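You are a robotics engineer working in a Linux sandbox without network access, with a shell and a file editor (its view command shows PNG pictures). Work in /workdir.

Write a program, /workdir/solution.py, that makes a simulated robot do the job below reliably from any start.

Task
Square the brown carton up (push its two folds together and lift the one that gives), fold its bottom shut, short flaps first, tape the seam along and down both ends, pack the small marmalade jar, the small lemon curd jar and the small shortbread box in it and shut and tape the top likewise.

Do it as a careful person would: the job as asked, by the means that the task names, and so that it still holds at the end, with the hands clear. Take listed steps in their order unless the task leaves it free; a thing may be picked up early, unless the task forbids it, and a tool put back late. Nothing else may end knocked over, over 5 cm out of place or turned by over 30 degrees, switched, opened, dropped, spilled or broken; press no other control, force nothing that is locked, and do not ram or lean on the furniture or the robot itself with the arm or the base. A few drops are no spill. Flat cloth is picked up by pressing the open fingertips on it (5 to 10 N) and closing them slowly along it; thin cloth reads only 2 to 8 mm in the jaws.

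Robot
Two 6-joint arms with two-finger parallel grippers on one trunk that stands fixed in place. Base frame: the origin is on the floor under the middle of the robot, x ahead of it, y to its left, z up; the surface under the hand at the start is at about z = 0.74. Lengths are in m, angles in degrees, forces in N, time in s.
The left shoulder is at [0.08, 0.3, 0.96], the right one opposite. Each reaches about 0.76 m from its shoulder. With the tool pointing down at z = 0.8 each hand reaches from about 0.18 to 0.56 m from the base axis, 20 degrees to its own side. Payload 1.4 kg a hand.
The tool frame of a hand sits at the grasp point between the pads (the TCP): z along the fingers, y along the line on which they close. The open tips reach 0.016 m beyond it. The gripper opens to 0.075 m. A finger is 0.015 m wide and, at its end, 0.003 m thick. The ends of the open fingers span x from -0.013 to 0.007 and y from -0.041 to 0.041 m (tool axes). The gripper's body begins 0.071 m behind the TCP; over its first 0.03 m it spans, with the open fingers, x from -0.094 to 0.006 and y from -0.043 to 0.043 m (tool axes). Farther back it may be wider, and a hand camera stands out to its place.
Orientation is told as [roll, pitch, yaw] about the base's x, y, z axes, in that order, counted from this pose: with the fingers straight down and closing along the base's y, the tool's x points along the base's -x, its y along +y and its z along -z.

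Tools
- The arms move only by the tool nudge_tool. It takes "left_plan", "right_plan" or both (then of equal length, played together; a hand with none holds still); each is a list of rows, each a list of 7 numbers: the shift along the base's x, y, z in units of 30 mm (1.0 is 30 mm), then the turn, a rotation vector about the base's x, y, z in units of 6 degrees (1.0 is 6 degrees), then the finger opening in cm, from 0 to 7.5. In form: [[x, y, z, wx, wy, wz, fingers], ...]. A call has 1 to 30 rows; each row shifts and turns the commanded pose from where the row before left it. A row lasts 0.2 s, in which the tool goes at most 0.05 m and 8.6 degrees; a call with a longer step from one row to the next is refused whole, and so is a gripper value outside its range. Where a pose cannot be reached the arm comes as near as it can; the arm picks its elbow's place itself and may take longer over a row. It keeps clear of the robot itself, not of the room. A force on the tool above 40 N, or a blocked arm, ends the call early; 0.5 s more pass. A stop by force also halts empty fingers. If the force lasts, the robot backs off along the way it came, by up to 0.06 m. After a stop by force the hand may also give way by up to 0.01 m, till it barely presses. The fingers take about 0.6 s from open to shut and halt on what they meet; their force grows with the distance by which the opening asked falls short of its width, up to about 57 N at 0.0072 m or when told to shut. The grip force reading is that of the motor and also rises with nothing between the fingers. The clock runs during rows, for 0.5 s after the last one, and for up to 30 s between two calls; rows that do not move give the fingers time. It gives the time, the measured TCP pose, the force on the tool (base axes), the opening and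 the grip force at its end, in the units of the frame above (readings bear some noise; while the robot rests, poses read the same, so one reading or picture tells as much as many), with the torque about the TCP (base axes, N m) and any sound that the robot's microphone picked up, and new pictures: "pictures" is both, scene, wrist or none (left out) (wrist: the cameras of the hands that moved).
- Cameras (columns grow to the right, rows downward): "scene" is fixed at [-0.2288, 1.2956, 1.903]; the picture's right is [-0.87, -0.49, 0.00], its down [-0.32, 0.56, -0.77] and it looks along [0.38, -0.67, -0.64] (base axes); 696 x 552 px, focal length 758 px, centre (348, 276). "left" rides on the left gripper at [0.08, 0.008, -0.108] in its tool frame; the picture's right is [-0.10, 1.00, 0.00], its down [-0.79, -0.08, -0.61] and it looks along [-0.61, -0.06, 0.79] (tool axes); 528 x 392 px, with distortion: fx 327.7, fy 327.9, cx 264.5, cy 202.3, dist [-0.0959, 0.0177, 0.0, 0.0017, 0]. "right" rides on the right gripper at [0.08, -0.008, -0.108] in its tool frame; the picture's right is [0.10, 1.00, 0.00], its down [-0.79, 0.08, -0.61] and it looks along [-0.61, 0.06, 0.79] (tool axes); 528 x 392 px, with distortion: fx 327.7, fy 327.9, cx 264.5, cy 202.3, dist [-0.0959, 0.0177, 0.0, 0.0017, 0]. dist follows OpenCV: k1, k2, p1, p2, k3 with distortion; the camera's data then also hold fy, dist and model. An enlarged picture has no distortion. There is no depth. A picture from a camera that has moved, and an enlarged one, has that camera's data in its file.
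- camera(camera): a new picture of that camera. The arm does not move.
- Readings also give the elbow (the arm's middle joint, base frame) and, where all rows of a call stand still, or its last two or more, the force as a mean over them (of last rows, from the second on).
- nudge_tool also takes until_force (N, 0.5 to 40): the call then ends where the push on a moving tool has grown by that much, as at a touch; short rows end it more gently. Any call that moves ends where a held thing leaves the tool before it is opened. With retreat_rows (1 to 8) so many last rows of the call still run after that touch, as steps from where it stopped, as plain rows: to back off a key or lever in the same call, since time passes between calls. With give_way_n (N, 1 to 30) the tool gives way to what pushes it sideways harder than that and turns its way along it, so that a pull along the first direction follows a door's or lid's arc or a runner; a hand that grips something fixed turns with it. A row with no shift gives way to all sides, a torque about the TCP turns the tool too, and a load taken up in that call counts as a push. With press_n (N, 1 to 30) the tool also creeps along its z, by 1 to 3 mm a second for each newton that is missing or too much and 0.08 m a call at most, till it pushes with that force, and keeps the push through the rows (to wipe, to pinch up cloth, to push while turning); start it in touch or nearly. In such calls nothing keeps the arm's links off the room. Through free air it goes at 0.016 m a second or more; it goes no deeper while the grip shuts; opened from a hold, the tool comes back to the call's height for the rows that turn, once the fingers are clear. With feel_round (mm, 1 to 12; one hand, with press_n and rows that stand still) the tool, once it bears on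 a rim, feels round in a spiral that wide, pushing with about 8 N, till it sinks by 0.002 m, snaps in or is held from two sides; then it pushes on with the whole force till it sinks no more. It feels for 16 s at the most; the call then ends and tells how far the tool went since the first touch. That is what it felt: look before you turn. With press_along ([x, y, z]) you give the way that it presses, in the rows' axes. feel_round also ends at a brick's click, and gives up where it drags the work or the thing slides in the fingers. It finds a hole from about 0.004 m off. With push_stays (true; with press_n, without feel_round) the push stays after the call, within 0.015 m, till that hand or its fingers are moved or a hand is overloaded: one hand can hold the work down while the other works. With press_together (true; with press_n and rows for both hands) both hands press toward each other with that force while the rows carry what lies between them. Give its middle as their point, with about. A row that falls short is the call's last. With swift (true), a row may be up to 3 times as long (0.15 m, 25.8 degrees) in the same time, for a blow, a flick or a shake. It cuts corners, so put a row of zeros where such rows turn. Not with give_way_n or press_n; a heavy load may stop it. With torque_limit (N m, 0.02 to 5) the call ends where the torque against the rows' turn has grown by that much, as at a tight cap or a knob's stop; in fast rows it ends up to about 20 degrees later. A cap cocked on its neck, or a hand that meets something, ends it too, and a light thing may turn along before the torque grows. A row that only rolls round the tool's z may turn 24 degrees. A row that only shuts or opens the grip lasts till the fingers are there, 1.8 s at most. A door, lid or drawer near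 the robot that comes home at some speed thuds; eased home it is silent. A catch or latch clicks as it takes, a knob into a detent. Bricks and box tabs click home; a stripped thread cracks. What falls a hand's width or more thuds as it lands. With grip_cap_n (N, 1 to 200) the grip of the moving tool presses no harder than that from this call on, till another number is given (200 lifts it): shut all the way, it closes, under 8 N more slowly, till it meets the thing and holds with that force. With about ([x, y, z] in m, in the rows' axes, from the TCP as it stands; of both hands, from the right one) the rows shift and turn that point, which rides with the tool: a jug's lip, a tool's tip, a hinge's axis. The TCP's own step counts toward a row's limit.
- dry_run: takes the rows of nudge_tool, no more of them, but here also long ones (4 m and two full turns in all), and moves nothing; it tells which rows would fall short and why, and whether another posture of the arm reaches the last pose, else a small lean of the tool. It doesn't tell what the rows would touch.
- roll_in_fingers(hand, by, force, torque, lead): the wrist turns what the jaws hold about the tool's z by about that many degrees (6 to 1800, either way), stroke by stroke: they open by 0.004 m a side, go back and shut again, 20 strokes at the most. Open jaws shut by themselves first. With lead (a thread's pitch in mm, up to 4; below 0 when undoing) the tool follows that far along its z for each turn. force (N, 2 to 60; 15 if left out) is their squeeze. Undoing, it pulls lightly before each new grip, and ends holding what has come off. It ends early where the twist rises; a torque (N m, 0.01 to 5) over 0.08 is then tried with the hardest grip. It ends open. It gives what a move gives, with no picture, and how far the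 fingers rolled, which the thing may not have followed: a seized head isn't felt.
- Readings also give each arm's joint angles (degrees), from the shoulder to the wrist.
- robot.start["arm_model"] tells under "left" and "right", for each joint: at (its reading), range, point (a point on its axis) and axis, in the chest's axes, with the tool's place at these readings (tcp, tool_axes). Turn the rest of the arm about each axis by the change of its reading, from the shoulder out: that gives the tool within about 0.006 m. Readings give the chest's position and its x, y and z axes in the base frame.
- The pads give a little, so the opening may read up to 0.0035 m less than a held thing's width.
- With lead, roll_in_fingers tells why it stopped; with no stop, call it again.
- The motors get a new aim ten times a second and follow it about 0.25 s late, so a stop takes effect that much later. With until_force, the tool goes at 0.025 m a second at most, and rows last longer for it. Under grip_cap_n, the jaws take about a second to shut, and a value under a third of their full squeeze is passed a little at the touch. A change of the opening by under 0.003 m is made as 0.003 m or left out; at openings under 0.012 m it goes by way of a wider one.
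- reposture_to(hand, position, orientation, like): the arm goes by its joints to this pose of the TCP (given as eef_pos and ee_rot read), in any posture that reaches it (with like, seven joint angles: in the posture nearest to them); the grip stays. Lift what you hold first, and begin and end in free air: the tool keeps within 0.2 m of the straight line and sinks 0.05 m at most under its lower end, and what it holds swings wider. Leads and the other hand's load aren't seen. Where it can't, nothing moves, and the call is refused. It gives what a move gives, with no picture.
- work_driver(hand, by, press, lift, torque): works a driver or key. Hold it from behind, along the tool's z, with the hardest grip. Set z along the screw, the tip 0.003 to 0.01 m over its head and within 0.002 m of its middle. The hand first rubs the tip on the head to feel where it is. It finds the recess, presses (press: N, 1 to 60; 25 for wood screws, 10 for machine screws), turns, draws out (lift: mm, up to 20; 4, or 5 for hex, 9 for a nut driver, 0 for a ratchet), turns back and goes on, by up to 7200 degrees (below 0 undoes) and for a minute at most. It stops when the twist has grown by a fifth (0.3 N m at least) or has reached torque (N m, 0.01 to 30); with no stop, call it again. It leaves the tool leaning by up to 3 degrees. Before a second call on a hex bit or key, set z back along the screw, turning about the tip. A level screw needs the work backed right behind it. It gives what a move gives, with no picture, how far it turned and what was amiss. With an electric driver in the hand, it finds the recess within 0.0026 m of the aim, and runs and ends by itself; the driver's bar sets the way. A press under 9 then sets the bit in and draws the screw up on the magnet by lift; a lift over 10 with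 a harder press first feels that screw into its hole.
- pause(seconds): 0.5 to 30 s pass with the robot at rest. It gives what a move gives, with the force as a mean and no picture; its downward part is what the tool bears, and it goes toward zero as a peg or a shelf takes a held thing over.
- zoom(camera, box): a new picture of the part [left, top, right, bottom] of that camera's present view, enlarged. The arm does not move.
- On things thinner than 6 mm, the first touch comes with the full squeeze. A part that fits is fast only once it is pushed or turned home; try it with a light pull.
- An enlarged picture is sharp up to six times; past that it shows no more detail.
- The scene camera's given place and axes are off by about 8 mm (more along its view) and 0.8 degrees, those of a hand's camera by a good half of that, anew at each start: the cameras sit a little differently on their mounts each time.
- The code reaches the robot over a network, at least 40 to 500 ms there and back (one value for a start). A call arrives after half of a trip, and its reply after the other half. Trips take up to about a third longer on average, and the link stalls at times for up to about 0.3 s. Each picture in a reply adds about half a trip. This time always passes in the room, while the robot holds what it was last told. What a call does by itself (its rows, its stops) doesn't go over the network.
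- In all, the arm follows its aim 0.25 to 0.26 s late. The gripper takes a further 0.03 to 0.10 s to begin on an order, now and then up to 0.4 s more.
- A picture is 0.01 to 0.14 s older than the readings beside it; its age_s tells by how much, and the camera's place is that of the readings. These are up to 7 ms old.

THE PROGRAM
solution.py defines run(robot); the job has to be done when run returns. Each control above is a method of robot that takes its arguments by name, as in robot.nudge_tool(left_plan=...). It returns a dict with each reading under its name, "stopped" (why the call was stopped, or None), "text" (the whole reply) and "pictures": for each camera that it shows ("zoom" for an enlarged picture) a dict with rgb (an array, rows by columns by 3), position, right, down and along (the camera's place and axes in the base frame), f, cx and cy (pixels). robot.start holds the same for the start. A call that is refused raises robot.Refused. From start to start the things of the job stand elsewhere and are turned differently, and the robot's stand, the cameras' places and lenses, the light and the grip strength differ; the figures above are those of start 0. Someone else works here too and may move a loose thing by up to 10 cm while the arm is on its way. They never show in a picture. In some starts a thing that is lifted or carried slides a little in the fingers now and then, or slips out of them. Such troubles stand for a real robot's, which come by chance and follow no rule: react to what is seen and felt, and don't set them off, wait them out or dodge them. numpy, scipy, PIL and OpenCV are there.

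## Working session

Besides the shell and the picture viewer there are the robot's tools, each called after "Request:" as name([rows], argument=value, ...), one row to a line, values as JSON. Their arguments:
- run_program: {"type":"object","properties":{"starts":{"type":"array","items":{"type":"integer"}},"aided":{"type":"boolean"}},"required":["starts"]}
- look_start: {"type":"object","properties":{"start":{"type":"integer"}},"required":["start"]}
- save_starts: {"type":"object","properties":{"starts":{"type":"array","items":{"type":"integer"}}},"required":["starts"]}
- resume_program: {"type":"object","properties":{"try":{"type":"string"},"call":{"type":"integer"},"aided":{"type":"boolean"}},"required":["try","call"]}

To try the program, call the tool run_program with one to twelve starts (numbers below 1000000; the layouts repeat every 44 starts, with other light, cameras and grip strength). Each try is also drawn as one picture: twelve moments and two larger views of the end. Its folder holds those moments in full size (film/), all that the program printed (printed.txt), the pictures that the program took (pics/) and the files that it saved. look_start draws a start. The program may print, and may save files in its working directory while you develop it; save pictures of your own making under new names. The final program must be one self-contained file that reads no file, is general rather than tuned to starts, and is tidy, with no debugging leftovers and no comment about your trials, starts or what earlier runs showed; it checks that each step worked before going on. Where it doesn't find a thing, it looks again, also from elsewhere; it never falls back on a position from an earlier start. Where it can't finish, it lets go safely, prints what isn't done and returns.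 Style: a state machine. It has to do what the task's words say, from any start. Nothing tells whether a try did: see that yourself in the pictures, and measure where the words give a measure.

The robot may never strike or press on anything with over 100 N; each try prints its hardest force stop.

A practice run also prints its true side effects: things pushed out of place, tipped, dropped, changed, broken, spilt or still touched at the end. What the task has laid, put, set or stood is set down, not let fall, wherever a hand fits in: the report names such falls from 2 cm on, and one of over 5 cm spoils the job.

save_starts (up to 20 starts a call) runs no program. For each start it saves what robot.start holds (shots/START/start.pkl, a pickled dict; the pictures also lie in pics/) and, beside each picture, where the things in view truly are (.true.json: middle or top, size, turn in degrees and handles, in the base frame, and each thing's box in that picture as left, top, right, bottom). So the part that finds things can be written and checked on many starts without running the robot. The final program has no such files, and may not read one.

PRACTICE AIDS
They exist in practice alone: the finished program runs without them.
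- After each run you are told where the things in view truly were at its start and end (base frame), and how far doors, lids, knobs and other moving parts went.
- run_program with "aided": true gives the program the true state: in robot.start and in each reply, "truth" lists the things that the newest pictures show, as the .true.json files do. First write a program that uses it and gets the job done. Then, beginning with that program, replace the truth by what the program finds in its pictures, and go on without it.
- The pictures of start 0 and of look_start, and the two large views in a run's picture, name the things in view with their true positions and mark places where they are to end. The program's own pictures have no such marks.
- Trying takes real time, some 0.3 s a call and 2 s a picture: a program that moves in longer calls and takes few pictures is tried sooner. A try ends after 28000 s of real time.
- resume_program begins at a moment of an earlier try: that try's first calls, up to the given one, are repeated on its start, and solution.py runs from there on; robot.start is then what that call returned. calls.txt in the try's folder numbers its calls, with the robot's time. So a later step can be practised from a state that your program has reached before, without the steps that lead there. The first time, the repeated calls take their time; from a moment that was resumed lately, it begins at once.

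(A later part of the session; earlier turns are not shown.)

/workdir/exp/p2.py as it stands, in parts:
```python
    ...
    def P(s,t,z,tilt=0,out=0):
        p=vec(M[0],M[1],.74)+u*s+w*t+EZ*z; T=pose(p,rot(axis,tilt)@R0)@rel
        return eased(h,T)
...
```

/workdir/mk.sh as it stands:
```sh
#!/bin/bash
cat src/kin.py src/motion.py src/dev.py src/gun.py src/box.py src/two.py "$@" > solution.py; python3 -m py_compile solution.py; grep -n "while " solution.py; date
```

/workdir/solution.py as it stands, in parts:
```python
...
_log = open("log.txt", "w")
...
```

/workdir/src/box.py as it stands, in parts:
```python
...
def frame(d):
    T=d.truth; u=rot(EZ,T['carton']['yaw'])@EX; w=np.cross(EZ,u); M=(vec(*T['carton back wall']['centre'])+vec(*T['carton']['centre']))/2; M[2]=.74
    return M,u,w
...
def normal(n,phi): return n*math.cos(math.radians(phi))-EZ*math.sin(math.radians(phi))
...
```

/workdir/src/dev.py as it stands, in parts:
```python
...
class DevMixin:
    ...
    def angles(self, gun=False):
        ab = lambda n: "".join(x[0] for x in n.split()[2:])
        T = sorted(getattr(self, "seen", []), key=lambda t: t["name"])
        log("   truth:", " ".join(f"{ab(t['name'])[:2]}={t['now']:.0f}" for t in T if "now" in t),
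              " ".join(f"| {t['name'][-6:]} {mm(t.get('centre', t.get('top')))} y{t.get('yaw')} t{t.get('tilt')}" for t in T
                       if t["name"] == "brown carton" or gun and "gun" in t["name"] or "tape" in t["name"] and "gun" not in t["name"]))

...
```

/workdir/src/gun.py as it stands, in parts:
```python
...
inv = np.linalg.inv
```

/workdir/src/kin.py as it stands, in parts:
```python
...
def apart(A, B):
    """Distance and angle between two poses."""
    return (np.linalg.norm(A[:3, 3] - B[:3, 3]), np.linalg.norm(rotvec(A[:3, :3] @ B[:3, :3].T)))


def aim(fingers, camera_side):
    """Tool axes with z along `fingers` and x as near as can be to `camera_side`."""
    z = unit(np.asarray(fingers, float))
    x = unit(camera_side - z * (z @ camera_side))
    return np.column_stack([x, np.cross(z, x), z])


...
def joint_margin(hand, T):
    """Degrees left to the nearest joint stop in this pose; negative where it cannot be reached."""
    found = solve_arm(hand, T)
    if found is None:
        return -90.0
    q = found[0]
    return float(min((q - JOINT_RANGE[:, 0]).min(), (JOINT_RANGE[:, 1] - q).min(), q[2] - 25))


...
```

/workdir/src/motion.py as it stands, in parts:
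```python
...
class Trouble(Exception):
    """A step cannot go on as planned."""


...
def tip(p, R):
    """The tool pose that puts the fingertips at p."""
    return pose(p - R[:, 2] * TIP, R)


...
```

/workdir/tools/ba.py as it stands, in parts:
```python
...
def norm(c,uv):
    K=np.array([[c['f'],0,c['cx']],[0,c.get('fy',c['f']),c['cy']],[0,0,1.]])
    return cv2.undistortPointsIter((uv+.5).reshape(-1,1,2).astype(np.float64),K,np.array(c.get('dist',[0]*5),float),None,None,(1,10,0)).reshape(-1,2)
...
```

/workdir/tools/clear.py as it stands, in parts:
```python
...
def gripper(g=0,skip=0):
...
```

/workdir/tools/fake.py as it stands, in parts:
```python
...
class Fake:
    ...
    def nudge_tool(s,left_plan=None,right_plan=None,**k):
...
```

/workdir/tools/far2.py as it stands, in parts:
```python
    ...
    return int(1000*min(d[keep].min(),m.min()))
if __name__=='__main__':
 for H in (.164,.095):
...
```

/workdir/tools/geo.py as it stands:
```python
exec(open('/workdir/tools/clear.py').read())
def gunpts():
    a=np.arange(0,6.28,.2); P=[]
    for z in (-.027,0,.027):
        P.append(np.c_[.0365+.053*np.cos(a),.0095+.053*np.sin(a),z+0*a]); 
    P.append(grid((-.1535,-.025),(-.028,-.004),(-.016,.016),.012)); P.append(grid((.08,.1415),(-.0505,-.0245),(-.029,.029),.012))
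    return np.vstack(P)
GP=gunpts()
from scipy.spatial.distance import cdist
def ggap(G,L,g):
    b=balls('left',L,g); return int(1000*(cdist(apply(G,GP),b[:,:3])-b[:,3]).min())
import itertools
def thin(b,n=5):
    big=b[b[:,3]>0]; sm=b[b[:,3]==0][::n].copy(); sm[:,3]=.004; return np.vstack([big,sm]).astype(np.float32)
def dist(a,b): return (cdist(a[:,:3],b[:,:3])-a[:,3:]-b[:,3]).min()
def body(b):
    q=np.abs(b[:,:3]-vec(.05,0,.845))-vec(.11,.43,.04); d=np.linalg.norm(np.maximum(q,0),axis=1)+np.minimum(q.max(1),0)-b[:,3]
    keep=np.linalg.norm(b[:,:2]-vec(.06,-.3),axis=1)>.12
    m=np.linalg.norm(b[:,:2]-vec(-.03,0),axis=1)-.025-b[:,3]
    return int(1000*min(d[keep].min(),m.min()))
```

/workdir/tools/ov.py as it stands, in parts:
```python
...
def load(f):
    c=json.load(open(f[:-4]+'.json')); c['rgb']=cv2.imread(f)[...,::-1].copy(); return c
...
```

View /workdir/view/m.png

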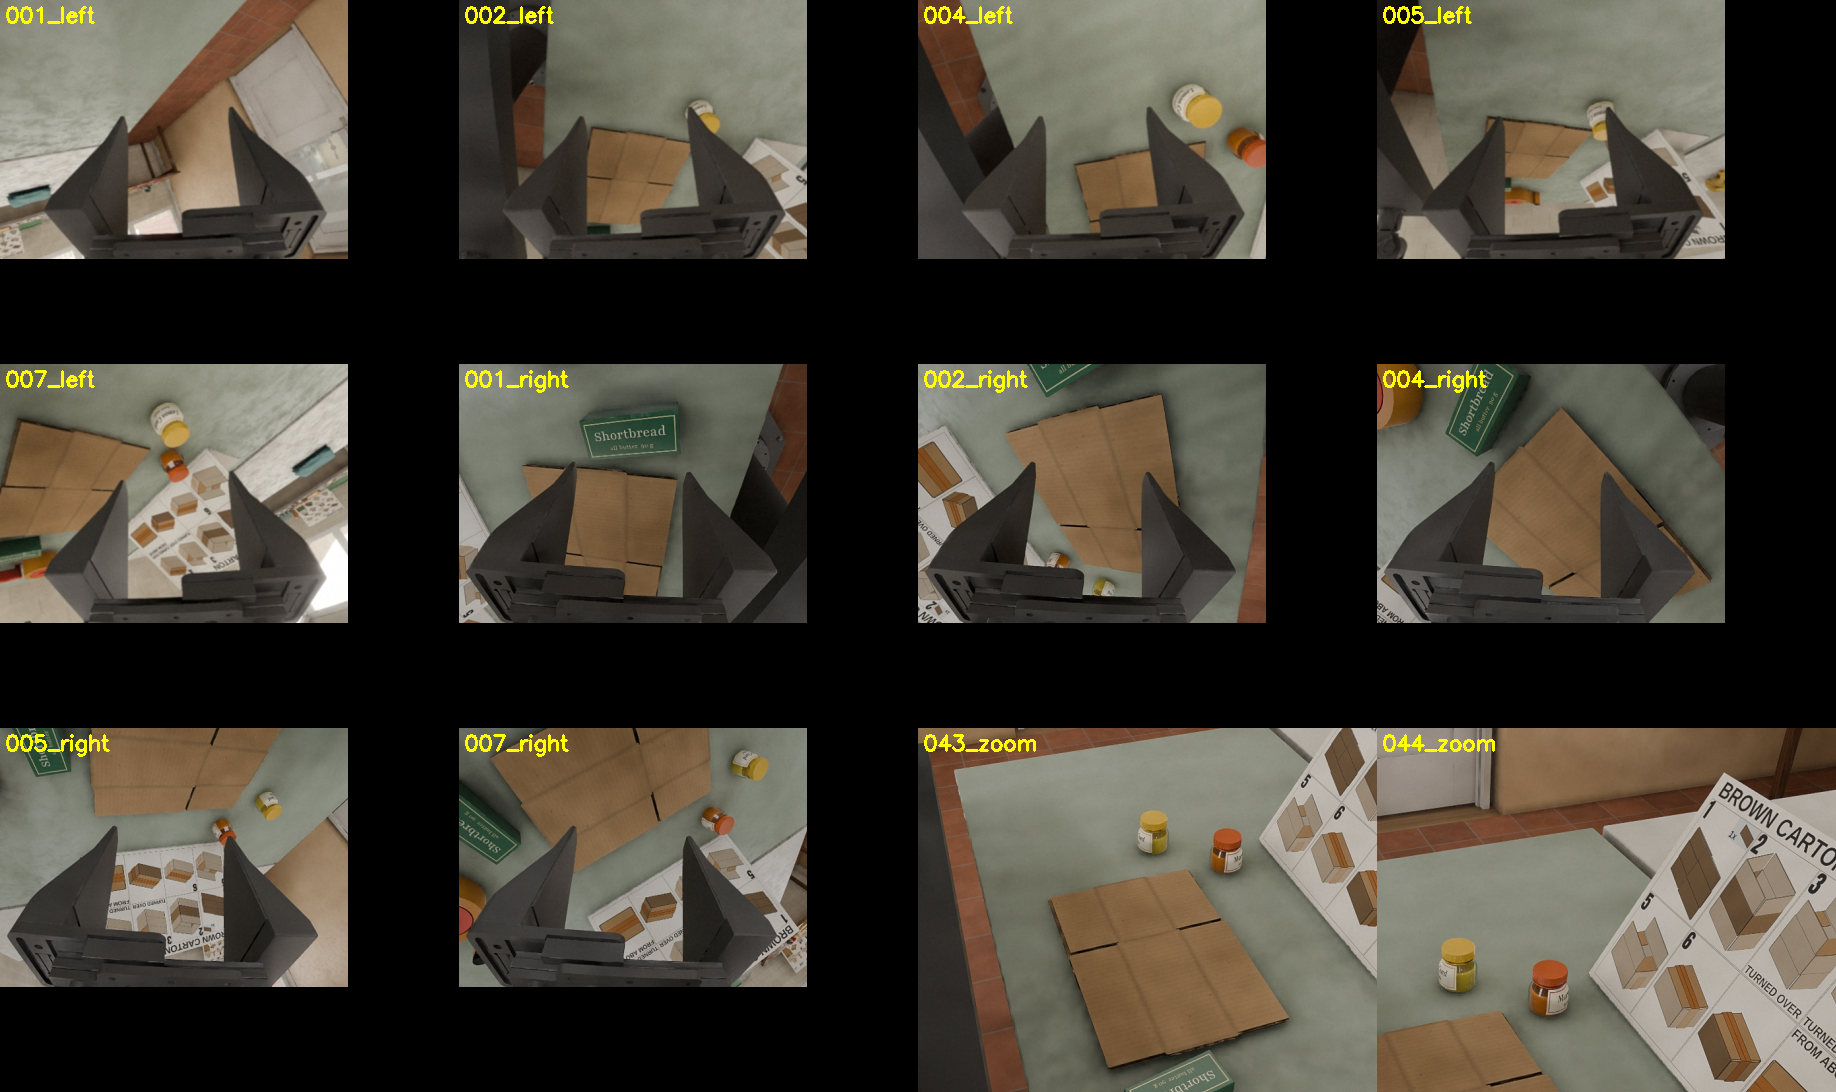

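```bash
cd /workdir && mkdir -p old && cp -r src tools/fake.py mk.sh old/ && mkdir -p fin && cat > fin/a_geometry.py <<'E'
"""Square up a flat carton, shut and tape its bottom, pack two jars and a box of shortbread, shut and tape its top."""

import itertools
import math
import re

import cv2
import numpy as np
from numpy.linalg import inv, norm
from scipy.ndimage import map_coordinates
from scipy.sparse import coo_matrix
from scipy.sparse.csgraph import connected_components, dijkstra
from scipy.spatial.transform import Rotation

# ---------------------------------------------------------------- geometry

EX, EY, EZ = np.eye(3)
LEVEL = np.array([1.0, 1.0, 0.0])
TABLE = 0.74


class Trouble(Exception):
    """A step cannot go on as planned."""


def vec(*a):
    return np.array(a, float)


def unit(v):
    return v / norm(v)


def sin(deg):
    return np.sin(np.radians(deg))


def cos(deg):
    return np.cos(np.radians(deg))


def wrap(a, period=360.0):
    return (a + period / 2) % period - period / 2


def heading(deg):
    return vec(cos(deg), sin(deg), 0)


def azimuth(v):
    return math.degrees(math.atan2(v[1], v[0]))


def lean(toward, deg):
    """The direction that is so many degrees off straight down."""
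    return toward * sin(deg) - EZ * cos(deg)


def rot(axis, deg):
    """The rotation about an axis; for an array of angles, an array of them."""
    x, y, z = unit(axis)
    K = np.array([[0, -z, y], [z, 0, -x], [-y, x, 0]])
    deg = np.asarray(deg)[..., None, None]
    return np.eye(3) + sin(deg) * K + (1 - cos(deg)) * (K @ K)


def rotvec(R):
    return Rotation.from_matrix(R).as_rotvec(degrees=True)


def from_rotvec(w):
    return Rotation.from_rotvec(w, degrees=True).as_matrix()


def pose(p, R=np.eye(3)):
    T = np.zeros(np.shape(p)[:-1] + (4, 4))
    T[..., :3, :3], T[..., :3, 3], T[..., 3, 3] = R, p, 1
    return T


def on_table(x, y, yaw=0.0):
    return pose(vec(x, y, TABLE), rot(EZ, yaw))


def shifted(T, d):
    return pose(T[:3, 3] + d, T[:3, :3])


def turned(T, point, axis, deg):
    R = rot(axis, deg)
    return pose(point + R @ (T[:3, 3] - point), R @ T[:3, :3])


def apply(T, points):
    return np.asarray(points, float) @ T[:3, :3].T + T[:3, 3]


def blend(A, B, t):
    w = rotvec(B[:3, :3] @ A[:3, :3].T)
    return pose(A[:3, 3] + t * (B[:3, 3] - A[:3, 3]), from_rotvec(t * w) @ A[:3, :3])


def apart(A, B):
    """Distance and angle between two poses."""
    return norm(A[:3, 3] - B[:3, 3]), norm(rotvec(A[:3, :3] @ B[:3, :3].T))


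def aim(fingers, camera_side):
    """Tool axes with z along `fingers` and x as near as can be to `camera_side`."""
    z = unit(fingers)
    x = unit(camera_side - z * (z @ camera_side))
    return np.column_stack([x, np.cross(z, x), z])


def leaning(toward, deg):
    """Tool axes with the fingers pointing down and toward somewhere, the camera on the side they point away from."""
    return aim(lean(toward, deg), -toward - EZ)


def block(T, low, high):
    """A block between two corners given in the frame T: its pose and its half sizes."""
    low, high = np.array(low, float), np.array(high, float)
    return T @ pose((low + high) / 2), (high - low) / 2


def distance_to(blocks, points):
    """The signed distance from each point to the nearest of the blocks."""
    nearest = np.full(points.shape[:-1], 9.0)
    for T, half in blocks:
        out = np.abs((points - T[:3, 3]) @ T[:3, :3]) - half
        nearest = np.minimum(nearest, norm(np.maximum(out, 0), axis=-1) + np.minimum(out.max(-1), 0))
    return nearest


# ---------------------------------------------------------------- the arms' kinematics and bulk

HANDS = ("left", "right")
SIDE = {"left": 1.0, "right": -1.0}
OTHER = {"left": "right", "right": "left"}
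DOWN = np.diag([-1.0, 1.0, -1.0])
JOINT_RANGE = np.array([[-148, 173], [-88, 118], [2, 175], [-88, 88], [2, 178], [-118, 118]], float)
UPPER_ARM, FOREARM, WRIST_DROP = 0.264, math.hypot(0.245, 0.06), 0.074
FOREARM_BEND = math.atan2(0.06, 0.245)
WRIST_IN_TOOL = vec(-0.044, 0.0, -0.1664)
CAMERA_IN_TOOL = vec(0.08, 0.0, -0.108)
TIP = 0.016
TRUNK = [block(np.eye(4), (-0.06, -0.43, 0.805), (0.16, 0.43, 0.885)), block(np.eye(4), (-0.06, -0.03, 0.8), (0.0, 0.03, 1.6))]

# Balls (x, y, z, radius) in the tool frame that cover one shut finger, and the rest of the gripper.
FINGER_BALLS = np.array([(x, y, z, r) for z, y, r, xs in (
    (0.010, 0.002, 0.007, (0.0,)), (-0.002, 0.003, 0.008, (0.0, -0.013)), (-0.018, 0.004, 0.009, (-0.001, -0.016, -0.030)),
    (-0.036, 0.008, 0.011, (-0.003, -0.022, -0.040, -0.055)), (-0.054, 0.011, 0.013, (-0.006, -0.030, -0.060, -0.085))) for x in xs])
PALM_BALLS = np.array([(x, y, -0.073, 0.017) for x in (-0.010, -0.045, -0.080) for y in (-0.030, 0.0, 0.030)]
                      + [(-0.044, 0, z, 0.034) for z in (-0.100, -0.125, -0.150, -0.175)]
                      + [(x, 0, -0.125, 0.014) for x in (0.0, 0.025, 0.050)] + [(0.085, 0, -0.123, 0.026)])


def tip(p, R):
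    """The tool pose that puts the fingertips at p."""
    return pose(p - R[:, 2] * TIP, R)


def tip_of(T):
    return T[:3, 3] + T[:3, 2] * TIP


def shoulder(hand):
    return vec(0.06, 0.3 * SIDE[hand], 0.96)


def outward(hand, p):
    return unit((p - shoulder(hand)) * LEVEL)


def solve_arm(hand, T):
    """Joint angles for a tool pose; None if it is out of reach."""
    R, s = T[:3, :3], SIDE[hand]
    d = T[:3, 3] + R @ WRIST_IN_TOOL - shoulder(hand)
    q1 = math.atan2(d[1], d[0])
    out, across = vec(math.cos(q1), math.sin(q1), 0), vec(-math.sin(q1), math.cos(q1), 0)
    z = R[:, 2]
    sideways = math.asin(max(-1.0, min(1.0, z @ across)))
    pitch = math.atan2(-(z @ out), -z[2])
    r = d @ out - 0.02 + WRIST_DROP * math.sin(pitch)
    h = d[2] + WRIST_DROP * math.cos(pitch)
    c = (r * r + h * h - UPPER_ARM ** 2 - FOREARM ** 2) / (2 * UPPER_ARM * FOREARM)
    if abs(c) > 1:
        return None
    bend = math.acos(c)
    q2 = math.atan2(r, h) - math.atan2(FOREARM * math.sin(bend), UPPER_ARM + FOREARM * math.cos(bend))
    q3 = bend + FOREARM_BEND
    unrolled = EZ * math.sin(pitch) - out * math.cos(pitch)
    roll = math.atan2(-(unrolled @ R[:, 1]), unrolled @ R[:, 0])
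    return np.degrees([-s * q1, q2, q3, math.pi + pitch - q2 - q3, math.pi / 2 + s * sideways, -s * roll])


def joint_margin(hand, T):
    """Degrees left to the nearest joint stop in this pose; negative where it cannot be reached."""
    q = solve_arm(hand, T)
    return -90.0 if q is None else min((q - JOINT_RANGE[:, 0]).min(), (JOINT_RANGE[:, 1] - q).min(), q[2] - 25)


def eased(hand, T, margin=5):
    """The pose T, leant away from the shoulder no more than the arm needs to get there."""
    p = T[:3, 3]
    axis = np.cross(outward(hand, p), EZ)
    return next((U for U in (turned(T, p, axis, a) for a in range(0, 70, 2)) if joint_margin(hand, U) >= margin), T)


def arm_frames(hand, q):
    """For one or many sets of joint angles: the tool pose, a point on each joint's axis, and those axes."""
    s = SIDE[hand]
    R = rot(EZ, -s * q[..., 0])
    p = shoulder(hand) + 0 * R[..., 0]
    points, axes = [p], [R @ (-s * EZ)]
    links = ((0.02 * EX, EY, 0), (UPPER_ARM * EZ, EY, 90), (vec(0.245, 0, 0.06), EY, 90), (-WRIST_DROP * EZ, s * EX, 90), (0 * EX, s * EZ, 0))
    for i, (offset, axis, zero) in enumerate(links):
        p = p + R @ offset
        points.append(p)
        axes.append(R @ axis)
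        R = R @ rot(axis, q[..., i + 1] - zero)
    R = R @ DOWN
    return pose(p - R @ WRIST_IN_TOOL, R), np.stack(points, -2), np.stack(axes, -2)


def tool_pose(hand, q):
    return arm_frames(hand, q)[0]


def jacobian(hand, q):
    T, points, axes = arm_frames(hand, q)
    return np.vstack([np.cross(axes, T[:3, 3] - points).T, axes.T])


def weight_torque(hand, q):
    """What the wrist's and the gripper's weight asks of each joint."""
    T, points, axes = arm_frames(hand, q)
    masses = ((1.0, points[1:3].mean(0), 2), (0.9, points[2:4].mean(0), 3), (0.4, points[3], 3),
              (0.4, points[3:5].mean(0), 4), (0.35, points[4], 5), (0.7, apply(T, (-0.035, 0, -0.085)), 6))
    return sum((np.cross(centre - points, -9.81 * mass * EZ) * axes).sum(1) * (np.arange(6) < joints) for mass, centre, joints in masses)


def arm_balls(hand, q, opening, held=()):
    """Centres and radii of balls that cover the arm and what it holds, for one or many sets of joint angles."""
    T, points, axes = arm_frames(hand, q)
    finger = FINGER_BALLS + vec(0, opening / 2, 0, 0)
    tool = np.vstack([finger, finger * vec(1, -1, 1, 1), PALM_BALLS, *held])
    _, root, elbow, knuckle, wrist, _ = np.moveaxis(points, -2, 0)
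    motor = axes[..., 4, :] * SIDE[hand]
    links = [(wrist + motor * 0.04, 0.045), (wrist + motor * 0.075, 0.045), (knuckle, 0.052), ((knuckle + wrist) / 2 + motor * 0.03, 0.042)]
    links += [(knuckle + t * (elbow - knuckle), 0.04) for t in np.linspace(0.2, 1, 6)]
    links += [(elbow + t * (root - elbow), 0.042) for t in (0.17, 0.34, 0.5)]
    centres = tool[:, :3] @ np.swapaxes(T[..., :3, :3], -1, -2) + T[..., None, :3, 3]
    return np.concatenate([centres, np.stack([c for c, _ in links], -2)], -2), np.r_[tool[:, 3], [r for _, r in links]]


def gaze(camera, target, roll=0.0):
    """The tool pose in which the hand's camera stands there and has the target in the part of its view clear of the fingers."""
    R = aim(target - camera, -EZ) @ rot(EZ, roll) @ rot(EY, 22)
    return pose(camera - R @ CAMERA_IN_TOOL, R)
E
cat > fin/b_motion.py <<'E'


# ---------------------------------------------------------------- moving the arms

JOINT_LAG = vec(0.4, 1.1, 1.0, 1.2, 1.4, 1.0)
JOINT_STIFFNESS = vec(80, 80, 80, 10, 10, 10)
JOINT_FLEX = vec(0, 0.04, -0.02, 0.35, 0.45, 0)
JOINT_PLAY = vec(0.17, 0.05, 0.03, 0.07, 0.12, 0.12)
CLEARANCE = 0.022


def read_pose(reply, hand):
    R = Rotation.from_euler("xyz", reply[hand + "_ee_rot"], degrees=True).as_matrix() @ DOWN
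    return pose(reply[hand + "_eef_pos"], R)


def camera_pose(shot):
    return pose(shot["position"], Rotation.from_matrix(np.column_stack([shot["right"], shot["down"], shot["along"]])).as_matrix())


class Arm:
    """One arm: where it is wanted, what it was told, and how far each joint must be led against its friction and give."""

    def __init__(self, hand, start):
        self.hand = hand
        self.grip = min(7.5, round(start[hand + "_gripper_width"] * 100, 1))
        self.bias, self.lag, self.way = np.zeros(6), JOINT_LAG.copy(), np.zeros(6)
        self.offset, self.mount_error = np.zeros(6), np.eye(4)
        self.mount = inv(read_pose(start, hand)) @ camera_pose(start["pictures"][hand])
        self.carry()
        self.forget(start)

    def carry(self, balls=(), weight=0.0, centre=0 * EZ, working_point=TIP * EZ):
        """Note what the hand holds, in the tool frame; with nothing given, it is empty."""
        self.held, self.load, self.load_point, self.push_point = balls, weight, centre, working_point

    def forget(self, reply):
        """Start afresh from where the arm stands."""
        self.told, self.goal = read_pose(reply, self.hand), self.place(reply)
        self.q = self.joints(self.goal)
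        self.way, self.trim, self.run, self.push = np.zeros((4, 6))

    def joints(self, T):
        q = solve_arm(self.hand, T)
        if q is None:
            raise Trouble(f"the {self.hand} hand cannot reach {np.round(T[:3, 3], 3)}")
        return q

    def slack(self, q):
        """How far weight and play put the links from what the motors read."""
        return JOINT_FLEX * weight_torque(self.hand, q) - JOINT_PLAY * self.way

    def place(self, reply):
        """Where the tool truly is at these readings."""
        q = self.joints(read_pose(reply, self.hand))
        return tool_pose(self.hand, q + self.offset + self.slack(q))

    def balls(self, q=None):
        return arm_balls(self.hand, self.q if q is None else q, self.grip / 100, self.held)

    def order(self):
        R, weight = self.goal[:3, :3], self.load * EZ
        wrench = self.push + np.r_[weight, np.cross(R @ self.push_point, self.push[:3]) + np.cross(R @ self.load_point, weight)]
        give = np.degrees(jacobian(self.hand, self.q).T @ wrench / JOINT_STIFFNESS)
        q = self.q - self.offset - self.slack(self.q) + self.bias + self.way * self.lag + self.trim + give
        return tool_pose(self.hand, np.clip(q, JOINT_RANGE[:, 0] + 0.5, JOINT_RANGE[:, 1] - 0.5))

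    def head_for(self, T, push):
        """The order that brings the arm one step on, to T, pushing there with the given force."""
        q = self.joints(T)
        step = q - self.q
        self.run = np.where(self.run * step >= 0, self.run + step, step)
        flips = (np.abs(self.run) > 0.15) & (np.sign(self.run) != self.way)
        self.way = np.where(flips, np.sign(self.run), self.way)
        self.trim[flips] = 0
        self.q, self.goal, self.push = q, T, push
        return self.order()

    def learn(self, T):
        """Take in how a move through free air ended."""
        short = np.clip(self.q - self.joints(T), -2, 2)
        went = np.abs(self.run) > 2.0
        self.bias += np.where(went, 0.35 * short, 0)
        self.lag = np.clip(self.lag + np.where(went, 0.25 * short * self.way, 0), 0.5 * JOINT_LAG, 1.8 * JOINT_LAG)

    def correct(self, T):
        """The order that takes up what is left between T and the goal."""
        short = np.clip(self.q - self.joints(T), -4, 4)
        off = np.abs(short) > 0.12
        back = off & (np.sign(short) != self.way)
        self.trim = np.where(back, 0, self.trim + np.where(off, short, 0))
        self.way = np.where(back, np.sign(short), self.way)
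        self.run = np.where(back, 0, self.run)
        return self.order()


def between_balls(a, b):
    """For each of the balls a, its gap to the nearest of the balls b."""
    return (norm(a[0][..., None, :] - b[0][..., None, :, :], axis=-1) - b[1]).min(-1) - a[1]


def room_around(balls, blocks, other=None):
    """For each ball, its gap to the table, the trunk, the blocks and the other arm's balls."""
    centres, radii = balls
    gaps = np.minimum(distance_to(TRUNK + blocks, centres), centres[..., 2] - TABLE) - radii
    return gaps if other is None else np.minimum(gaps, between_balls(balls, other) - 0.012)


def rows_between(hand, a, b):
    """Joint angles on the straight way from a to b, a row's travel apart."""
    T = tool_pose(hand, np.linspace(a, b, 7))
    n = max(1, math.ceil(6 * max(max(d / 0.04, turn / 7.6) for d, turn in map(apart, T, T[1:]))))
    return np.linspace(a, b, n + 1)[1:]


def route(arm, end, blocks, other):
    """Joint angles, row by row, that take the arm to `end` clear of the blocks and the other arm."""
    hand, ends = arm.hand, np.array([arm.q, end])
    at_ends = arm.balls(ends)
    room_at_ends = room_around(at_ends, blocks, other)
    nodes = list(ends)
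    for T in tool_pose(hand, ends):
        back, aside = -T[:3, 2], EY * SIDE[hand]
        for shift in (EZ * 0.04, EZ * 0.09, EZ * 0.16, back * 0.05, back * 0.08 + EZ * 0.06, aside * 0.06, aside * 0.1 + EZ * 0.06):
            U = eased(hand, shifted(T, shift))
            nodes += [solve_arm(hand, U)] if joint_margin(hand, U) > 2 else []
    dice = np.random.default_rng(0)
    spread = ends[0] + dice.random((40, 1)) * (end - ends[0]) + dice.normal(vec(-5, -8, -8, 0, 0, 0), vec(15, 12, 15, 20, 15, 25), (40, 6))
    nodes = np.vstack([nodes, np.clip(spread, JOINT_RANGE[:, 0] + vec(9, 9, 28, 6, 25, 6), JOINT_RANGE[:, 1] - vec(9, 9, 9, 6, 25, 6))])

    def clear(q, margin):
        balls = arm.balls(q)
        moved = norm(balls[0][:, None] - at_ends[0], axis=-1)
        needed = np.minimum(margin, (room_at_ends + moved * margin * 8 - 0.003).min(1))
        return (room_around(balls, blocks, other) >= needed).all(1)

    for margin in (CLEARANCE, CLEARANCE / 3):
        usable = clear(nodes, margin)
        cost = (norm((nodes[:, None] - nodes) * vec(1.5, 1.5, 1.3, 1, 1, 0.8), axis=-1) + 8) * np.outer(usable, usable)
        checked = set()
        for _ in range(150):
            before, path = dijkstra(cost, indices=1, return_predecessors=True)[1], [0]
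            if before[0] < 0:
                break
            for _ in nodes:
                path += [before[path[-1]]] if path[-1] != 1 else []
            for a, b in set(zip(path, path[1:])) - checked:
                checked.add((a, b))
                if not clear(np.linspace(nodes[a], nodes[b], 3 + int(cost[a, b] / 3.5)), margin).all():
                    cost[a, b] = cost[b, a] = 0
                    break
            else:
                return np.vstack([rows_between(hand, nodes[a], nodes[b]) for a, b in zip(path, path[1:])])
    raise Trouble(f"the {hand} hand finds no free way")


class Mover:
    """Both arms, moved along paths of tool poses in the base frame."""

    def __init__(self, robot):
        self.robot = robot
        self.last = robot.start
        self.heard = ""
        self.arms = {h: Arm(h, robot.start) for h in HANDS}

    def obstacles(self):
        return []

    def take(self, reply):
        self.last = reply
        self.heard += " ".join(re.findall(r"heard:.*", reply["text"]))
        return reply

    def at(self, hand):
        return self.arms[hand].place(self.last)

    def goal(self, hand):
        return self.arms[hand].goal

    def width(self, hand):
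        return self.last[hand + "_gripper_width"]

    def miss(self, hand):
        """How far the fingertips are from where they were sent."""
        return tip_of(self.at(hand)) - tip_of(self.goal(hand))

    def send(self, orders, loose=False, **options):
        """Play a list of orders (a pose and an opening each) for each hand. With `loose`, things may part from the fingers."""
        hands = list(orders)
        told, grips = {h: [self.arms[h].told] for h in hands}, {h: [None] for h in hands}
        for ends in zip(*orders.values()):
            starts = [told[h][-1] for h in hands]
            gaps = np.array([apart(A, B) for A, (B, _) in zip(starts, ends)])
            n = max(1, math.ceil((gaps / (0.048, 8.4)).max()))
            for h, A, (B, grip) in zip(hands, starts, ends):
                told[h] += [blend(A, B, (i + 1) / n) for i in range(n)]
                grips[h] += [grip] * n
        total = len(told[hands[0]]) - 1
        size = math.ceil(total / math.ceil(total / 30))

        def row(h, i):
            A, B = told[h][i], told[h][i + 1]
            return [float(x) for x in (*((B[:3, 3] - A[:3, 3]) / 0.03), *(rotvec(B[:3, :3] @ A[:3, :3].T) / 6), grips[h][i + 1])]

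        for a in range(0, total, size):
            b = min(total, a + size)
            reply = self.take(self.robot.nudge_tool(**{h + "_plan": [row(h, i) for i in range(a, b)] for h in hands}, **options))
            stop = reply["stopped"] or ("a row fell short" if "out of reach" in reply["text"] else "")
            if loose and "left the tool" in stop:
                stopped_in = re.search(r"row (\d+)", stop)
                at = min(total, a + int(stopped_in[1]) + 1) if stopped_in else b
                for h in hands:
                    self.arms[h].told = read_pose(reply, h)
                return self.send({h: list(zip(told[h][at:], grips[h][at:])) for h in hands}, at < total, **options)
            if stop:
                for h in hands:
                    self.arms[h].forget(reply)
                raise Trouble(stop.split(";")[0])
            for h in hands:
                self.arms[h].told = told[h][b]

    def move(self, step=0.03, deg=5.5, grip=None, rest=0, loose=False, **paths):
        """Move hands in step through their lists of stations: a pose, or a pose with a force to push with and an opening."""
        paths = {h: p if isinstance(p, list) else [p] for h, p in paths.items()}
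        steps = {h: [(self.goal(h), self.arms[h].push, self.arms[h].grip if grip is None else grip)] for h in paths}
        for i in range(max(map(len, paths.values()))):
            legs = {}
            for h, p in paths.items():
                end = p[min(i, len(p) - 1)]
                end = end if isinstance(end, tuple) else (end,)
                T, push, opening = *end, *(None, 0 * EZ, steps[h][-1][2])[len(end):]
                legs[h] = (*steps[h][-1], T, np.r_[push, 0, 0, 0][:6], opening)
            sizes = np.array([(*apart(A, B), norm(g - f)) for A, f, _, B, g, _ in legs.values()])
            n = max(1, math.ceil((sizes / (step, deg, 3.0)).max() - 1e-6))
            for h, (A, f, a, B, g, b) in legs.items():
                steps[h] += [(blend(A, B, t), f + t * (g - f), round(a + t * (b - a), 2)) for t in np.arange(1, n + 1) / n]
        for h in paths:
            for T, _, _ in steps[h]:
                self.arms[h].joints(T)
        for h in paths:
            self.arms[h].grip = steps[h][-1][2]
        self.send({h: [(self.arms[h].head_for(T, f), g) for T, f, g in p[1:] + p[-1:] * rest] for h, p in steps.items()}, loose)

    def travel(self, grip=None, settle=None, **goals):
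        """Take one hand or both through free air to these poses, round whatever is in the way."""
        blocks, ends = self.obstacles(), {h: self.arms[h].joints(T) for h, T in goals.items()}
        wanted = {h: self.arms[h].grip if grip is None else grip for h in goals}
        for h in goals:
            self.arms[h].grip = max(self.arms[h].grip, wanted[h])
        for order in itertools.permutations(goals):
            stands, ways = {h: self.arms[h].q for h in HANDS}, {}
            try:
                for h in order:
                    ways[h] = route(self.arms[h], ends[h], blocks, self.arms[OTHER[h]].balls(stands[OTHER[h]]))
                    stands[h] = ends[h]
                break
            except Trouble:
                continue
        else:
            raise Trouble(f"the {' or '.join(goals)} hand finds no free way")
        turns = [[h] for h in order]
        if len(order) == 2:
            rows = np.arange(max(map(len, ways.values())))
            if between_balls(*(self.arms[h].balls(ways[h][np.minimum(rows, len(ways[h]) - 1)]) for h in HANDS)).min() > 0.035:
                turns = [order]
        for hands in turns:
            self.move(step=0.06, deg=11, **{h: [(T, 0 * EZ, wanted[h]) for T in tool_pose(h, ways[h])] for h in hands})
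            for h in hands:
                self.arms[h].learn(self.at(h))
        if settle:
            self.settle(goals, settle)

    def settle(self, hands, within=0.003, tries=2):
        """Take up the last millimetres of a move in free air."""
        for _ in range(tries):
            off = [h for h in hands if norm(self.miss(h)) > within or apart(self.at(h), self.goal(h))[1] > 1.5]
            if off:
                self.send({h: [(self.arms[h].correct(self.at(h)), self.arms[h].grip)] for h in off})

    def fingers(self, hand, opening, force=200):
        self.arms[hand].grip = opening
        self.send({hand: [(self.arms[hand].told, opening)] * 3}, True, grip_cap_n=force)
        return self.width(hand)
E
cat > /tmp/a.py <<'E'
exec(open('/workdir/fin/a_geometry.py').read()); exec(open('/workdir/fin/b_motion.py').read())
import importlib.util,sys; sys.path.insert(0,'/workdir/old/src'); import kin
np.set_printoptions(precision=2,suppress=True,linewidth=180)
q=vec(10,20,90,30,70,40)
for h in HANDS: print(np.abs(tool_pose(h,q)-kin.arm_frames(h,q)[0]).max(), solve_arm(h,tool_pose(h,q)), weight_torque(h,q))
S=[((.19,.24,1.13),(.50,.0),0),((.20,.33,1.12),(.50,.33),0),((.22,.30,1.10),(.30,.42),0),((.30,.42,1.08),(.55,.1),35),((.26,.42,1.0),(.6,.05),-20),((.33,.30,1.06),(.62,.05),75),
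   ((.22,.13,1.10),(.32,.0),0),((.25,.12,1.05),(.62,.15),-35),((.30,.17,1.04),(.65,.0),-75),((.24,.22,1.0),(.68,.0),15)]
for c,t,r in S:
    T=gaze(vec(*c),vec(*t,.76),r); q=solve_arm('left',T); B=arm_balls('left',q,.075); P,R=B
    print(T[:3,3],q.round(),'m',round(joint_margin('left',T)),'room',room_around(B,[]).min().round(3),'xmax',(P[:,0]+R).max().round(2),'y',(P[:,1]-R).min().round(2),(P[:,1]+R).max().round(2),'zmin',(P[:,2]-R).min().round(2))
import pickle
for s in range(0,44,3):
    st=pickle.load(open(f'/workdir/shots/{s}/start.pkl','rb')); print(s,[np.round(st[h+'_eef_pos'],2) for h in HANDS],list(st['pictures']))
print(st.keys())
E
python3 /tmp/a.py
```

```text
2.220446049250313e-16 [10. 20. 90. 30. 70. 40.] [ 0.    9.41  6.53  0.88  0.18 -0.04]
2.220446049250313e-16 [10. 20. 90. 30. 70. 40.] [ 0.    9.41  6.53  0.88  0.18 -0.04]
[0.28 0.17 1.07] [ 30. -13.  97.  71.  87.  -7.] m 17 room 0.162 xmax 0.37 y 0.08 0.36 zmin 1.05
[0.31 0.33 1.04] [ -7. -10.  99.  73.  88.  -7.] m 15 room 0.163 xmax 0.42 y 0.26 0.39 zmin 1.03
[0.27 0.37 0.99] [-24.  -5. 106.  78.  91.  32.] m 10 room 0.115 xmax 0.4 y 0.26 0.48 zmin 0.98
[0.36 0.31 1.02] [ -6. -20. 117.  53.  70. -82.] m 35 room 0.157 xmax 0.4 y 0.23 0.46 zmin 0.99
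[0.36 0.33 0.97] [-23.   2. 109.  61.  46. -52.] m 27 room 0.127 xmax 0.44 y 0.27 0.49 zmin 0.95
[0.39 0.2  0.99] [ 29. -21. 140.  13. 103. -82.] m 35 room 0.156 xmax 0.43 y 0.11 0.38 zmin 0.94
[0.27 0.06 1.  ] [49. 17. 80. 79. 90. -4.] m 9 room 0.124 xmax 0.39 y -0.07 0.3 zmin 0.98
[0.37 0.15 0.99] [ 21. -11. 118.  37.  93.  54.] m 51 room 0.163 xmax 0.43 y 0.09 0.35 zmin 0.96
[0.41 0.15 0.97] [  3.   2. 123.  16.  53.  55.] m 51 room 0.165 xmax 0.49 y 0.12 0.34 zmin 0.93
[0.35 0.15 0.97] [ 33. -15. 128.  26. 100.  -9.] m 47 room 0.114 xmax 0.4 y 0.07 0.37 zmin 0.95
0 [array([0.26, 0.3 , 0.96]), array([0.27, 0.01, 0.96])] ['scene', 'right', 'left']
3 [array([0.31, 0.43, 0.96]), array([0.27, 0.01, 0.96])] ['scene', 'right', 'left']
6 [array([0.3 , 0.26, 1.  ]), array([ 0.27, -0.03,  0.96])] ['scene', 'right', 'left']
9 [array([0.34, 0.2 , 0.96]), array([ 0.31, -0.12,  0.98])] ['scene', 'right', 'left']
12 [array([0.29, 0.35, 1.  ]), array([0.27, 0.01, 0.96])] ['scene', 'right', 'left']
15 [array([0.28, 0.29, 1.01]), array([0.27, 0.02, 0.96])] ['scene', 'right', 'left']
18 [array([0.24, 0.49, 0.96]), array([ 0.27, -0.06,  0.96])] ['scene', 'right', 'left']
21 [array([0.27, 0.33, 1.01]), array([ 0.27, -0.02,  0.96])] ['scene', 'right', 'left']
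24 [array([0.29, 0.27, 0.96]), array([ 0.26, -0.06,  0.96])] ['scene', 'right', 'left']
27 [array([0.31, 0.14, 0.96]), array([ 0.3 , -0.13,  0.96])] ['scene', 'right', 'left']
30 [array([0.33, 0.22, 0.96]), array([ 0.27, -0.02,  0.96])] ['scene', 'right', 'left']
33 [array([0.25, 0.47, 1.01]), array([ 0.3 , -0.14,  0.96])] ['scene', 'right', 'left']
36 [array([0.3 , 0.42, 1.02]), array([0.27, 0.02, 0.96])] ['scene', 'right', 'left']
39 [array([0.33, 0.34, 0.96]), array([ 0.27, -0.03,  0.96])] ['scene', 'right', 'left']
42 [array([0.26, 0.46, 1.  ]), array([ 0.35, -0.18,  0.96])] ['scene', 'right', 'left']
dict_keys(['stopped', 'text', 'clock', 'left_eef_pos', 'left_ee_rot', 'left_ft_force', 'left_wrist_torque', 'left_gripper_width', 'left_grasp_force', 'left_joint angles', 'left_elbow', 'right_eef_pos', 'right_ee_rot', 'right_ft_force', 'right_wrist_torque', 'right_gripper_width', 'right_grasp_force', 'right_joint angles', 'right_elbow', 'chest position', 'chest axes', 'pictures', 'arm_model'])
```

```bash
cd /workdir && df -h . | tail -1 && cat > fin/c_views.py <<'E'


# ---------------------------------------------------------------- the hands' cameras

# Where the left hand's camera stands, what it looks at and how it is rolled; the right hand's are mirrored.
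SURVEY = (((0.22, 0.25, 1.10), (0.31, 0.39), 0), ((0.20, 0.31, 1.12), (0.50, 0.33), 0), ((0.26, 0.35, 1.00), (0.60, 0.02), -20),
          ((0.30, 0.37, 1.08), (0.55, 0.08), 35), ((0.33, 0.30, 1.06), (0.62, 0.05), 75), ((0.19, 0.24, 1.13), (0.50, 0.0), 0),
          ((0.24, 0.22, 1.00), (0.68, 0.0), 15), ((0.30, 0.17, 1.04), (0.65, 0.0), -75), ((0.25, 0.12, 1.05), (0.62, 0.15), -35),
          ((0.22, 0.13, 1.10), (0.34, -0.01), 0))


class View:
    """A picture from a hand's camera, freed of distortion, and where it was taken."""

    def __init__(self, arm, shot):
        self.arm = arm
        self.lens = np.array([[shot["f"], 0, shot["cx"] - 0.5], [0, shot.get("fy", shot["f"]), shot["cy"] - 0.5], [0, 0, 1]])
        self.rgb = cv2.undistort(shot["rgb"], self.lens, np.array(shot.get("dist", [0] * 5), float))
        read = arm.joints(camera_pose(shot) @ inv(arm.mount))
        self.q = read + arm.slack(read)
        self.opening = arm.grip / 100
        self.locate()

    def locate(self):
        self.pose = tool_pose(self.arm.hand, self.q + self.arm.offset) @ self.arm.mount @ self.arm.mount_error

    def project(self, points):
        """Pixel places of points in the base frame."""
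        p = (points - self.pose[:3, 3]) @ self.pose[:3, :3]
        return p[..., :2] / np.maximum(p[..., 2:], 0.01) * self.lens.diagonal()[:2] + self.lens[:2, 2]
E
cat > fin/dev.py <<'E'

# ---- dev only
import json, pickle, faulthandler, time, glob, sys
faulthandler.dump_traceback_later(LIMIT if 'LIMIT' in globals() else 2400, exit=True)
np.set_printoptions(precision=3, suppress=True, linewidth=200)
_t0 = time.time(); _log = open("log.txt", "w"); cv2.setNumThreads(1)
def log(*a):
    _log.write(" ".join(str(x) for x in a) + "\n"); _log.flush()
def save(name, obj): pickle.dump(obj, open(name + ".pkl", "wb"))
def mm(v): return np.round(np.asarray(v) * 1000).astype(int)
E
cat > exp/v1.py <<'E'
def run(robot):
    m=Mover(robot); data=[]; truth={}
    for a,b in zip(SURVEY,SURVEY[::-1]):
        G={h:gaze(vec(*c)*vec(1,SIDE[h],1),vec(t[0],t[1]*SIDE[h],.76),r*SIDE[h]) for h,(c,t,r) in zip(HANDS,(a,b))}
        try: m.travel(grip=7.5,**G)
        except Trouble as e: log(e); continue
        for h in HANDS:
            r=robot.camera(camera=h); data.append((h,m.arms[h].way.copy(),{k:v for k,v in r['pictures'][h].items() if k!='rgb'})); truth.update({t['name']:t for t in r.get('truth') or []})
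        log(m.last['clock'],round(time.time()-_t0),round(time.process_time()),mm(m.miss('left')),mm(m.miss('right')))
    save('survey',dict(data=data,truth=truth))
E
cat > mk.sh <<'E'
#!/bin/bash
cat fin/[a-c]_*.py fin/dev.py "$@" > solution.py; python3 -m py_compile solution.py; grep -n "while " solution.py; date
E
cat > tools/fake.py <<'E'
"""offline check on an ideal robot: python3 tools/fake.py START [-v]"""
import sys,os,pickle,glob,re,runpy,json,time
exec(open('/workdir/fin/a_geometry.py').read()); exec(open('/workdir/fin/b_motion.py').read())
os.makedirs('/tmp/fake',exist_ok=True); os.chdir('/tmp/fake')
class Fake:
    class Refused(Exception): pass
    def __init__(s,n):
        s.n=n; s.start=pickle.load(open(f'/workdir/shots/{n}/start.pkl','rb')); s.T={h:read_pose(s.start,h) for h in HANDS}; s.W={h:.075 for h in HANDS}; s.t=0.; s.calls=0
        s.mount={h:inv(s.T[h])@camera_pose(s.start['pictures'][h]) for h in HANDS}
    def reply(s,**k):
        r=dict(clock=round(s.t,1),stopped=None,text='',pictures={},**k); s.calls+=1
        for h in HANDS:
            r[h+'_eef_pos']=s.T[h][:3,3]; r[h+'_ee_rot']=Rotation.from_matrix(s.T[h][:3,:3]@DOWN.T).as_euler('xyz',degrees=True); r[h+'_ft_force']=np.zeros(3); r[h+'_gripper_width']=s.W[h]
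        return r
    def nudge_tool(s,left_plan=None,right_plan=None,**k):
        P={h:p for h,p in (('left',left_plan),('right',right_plan)) if p}
        for i in range(len(next(iter(P.values())))):
            for h,p in P.items():
                r=np.array(p[i]); s.T[h]=pose(s.T[h][:3,3]+r[:3]*.03,from_rotvec(r[3:6]*6)@s.T[h][:3,:3]); s.W[h]=r[6]/100
                assert norm(r[:3])*.03<=.05 and norm(r[3:6])*6<=8.6 and 0<=r[6]<=7.5
            s.t+=.2
        s.t+=.7
        return s.reply()
    def pause(s,seconds): return s.reply()
    def camera(s,camera):
        r=s.reply(); C=s.T[camera]@s.mount[camera]; r['pictures']={camera:{**s.start['pictures'][camera],'position':C[:3,3],'right':C[:3,0],'down':C[:3,1],'along':C[:3,2]}}; s.t+=.3; return r
if __name__=='__main__':
  for n in [int(a) for a in sys.argv[1:] if a.isdigit()]:
    R=Fake(n); t=time.time(); runpy.run_path('/workdir/solution.py')['run'](R); print(n,'end t',round(R.t),'calls',R.calls,'cpu',round(time.time()-t)); print(open('log.txt').read()[-1500:] if '-v' in sys.argv else '',end='')
E
./mk.sh exp/v1.py; python3 tools/fake.py 0 9 -v
```

```text
/dev/vda        252G  2.3G   79G   3% /
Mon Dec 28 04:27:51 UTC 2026
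0 end t 33 calls 30 cpu 1
2.5 0 1 [-2  5  8] [ 6 -4  2]
6.4 0 1 [ 7 -5  5] [ 5 -3  2]
9.3 0 1 [ -3  -1 -11] [-2  3 -5]
13.4 0 1 [-5  4 -3] [-5 -3 -1]
15.9 0 1 [0 1 2] [0 3 2]
19.6 1 1 [-2 -4 -1] [ 1 -2  4]
22.3 1 1 [1 2 2] [0 3 0]
26.4 1 1 [4 0 2] [5 1 2]
29.1 1 1 [-1  3  4] [-3 -1  4]
32.8 1 2 [-3 -1 -2] [-5 -1 -5]
9 end t 33 calls 30 cpu 1
2.5 0 2 [-10   3  -1] [ 2 11  4]
6.4 0 2 [ 9 -5  8] [ 3 -6  2]
9.3 0 2 [ 0  0 -8] [-3  2 -6]
13.4 0 2 [-4  3 -2] [-5 -5 -1]
15.9 0 2 [1 0 3] [-1  2  0]
19.6 0 2 [-2 -4  0] [ 1 -3  4]
22.3 0 2 [2 2 2] [-1  2 -1]
26.4 1 2 [4 0 2] [5 1 2]
29.1 1 2 [-1  2  4] [-3 -1  4]
32.8 1 2 [-4  0 -1] [-6 -1 -5]
```

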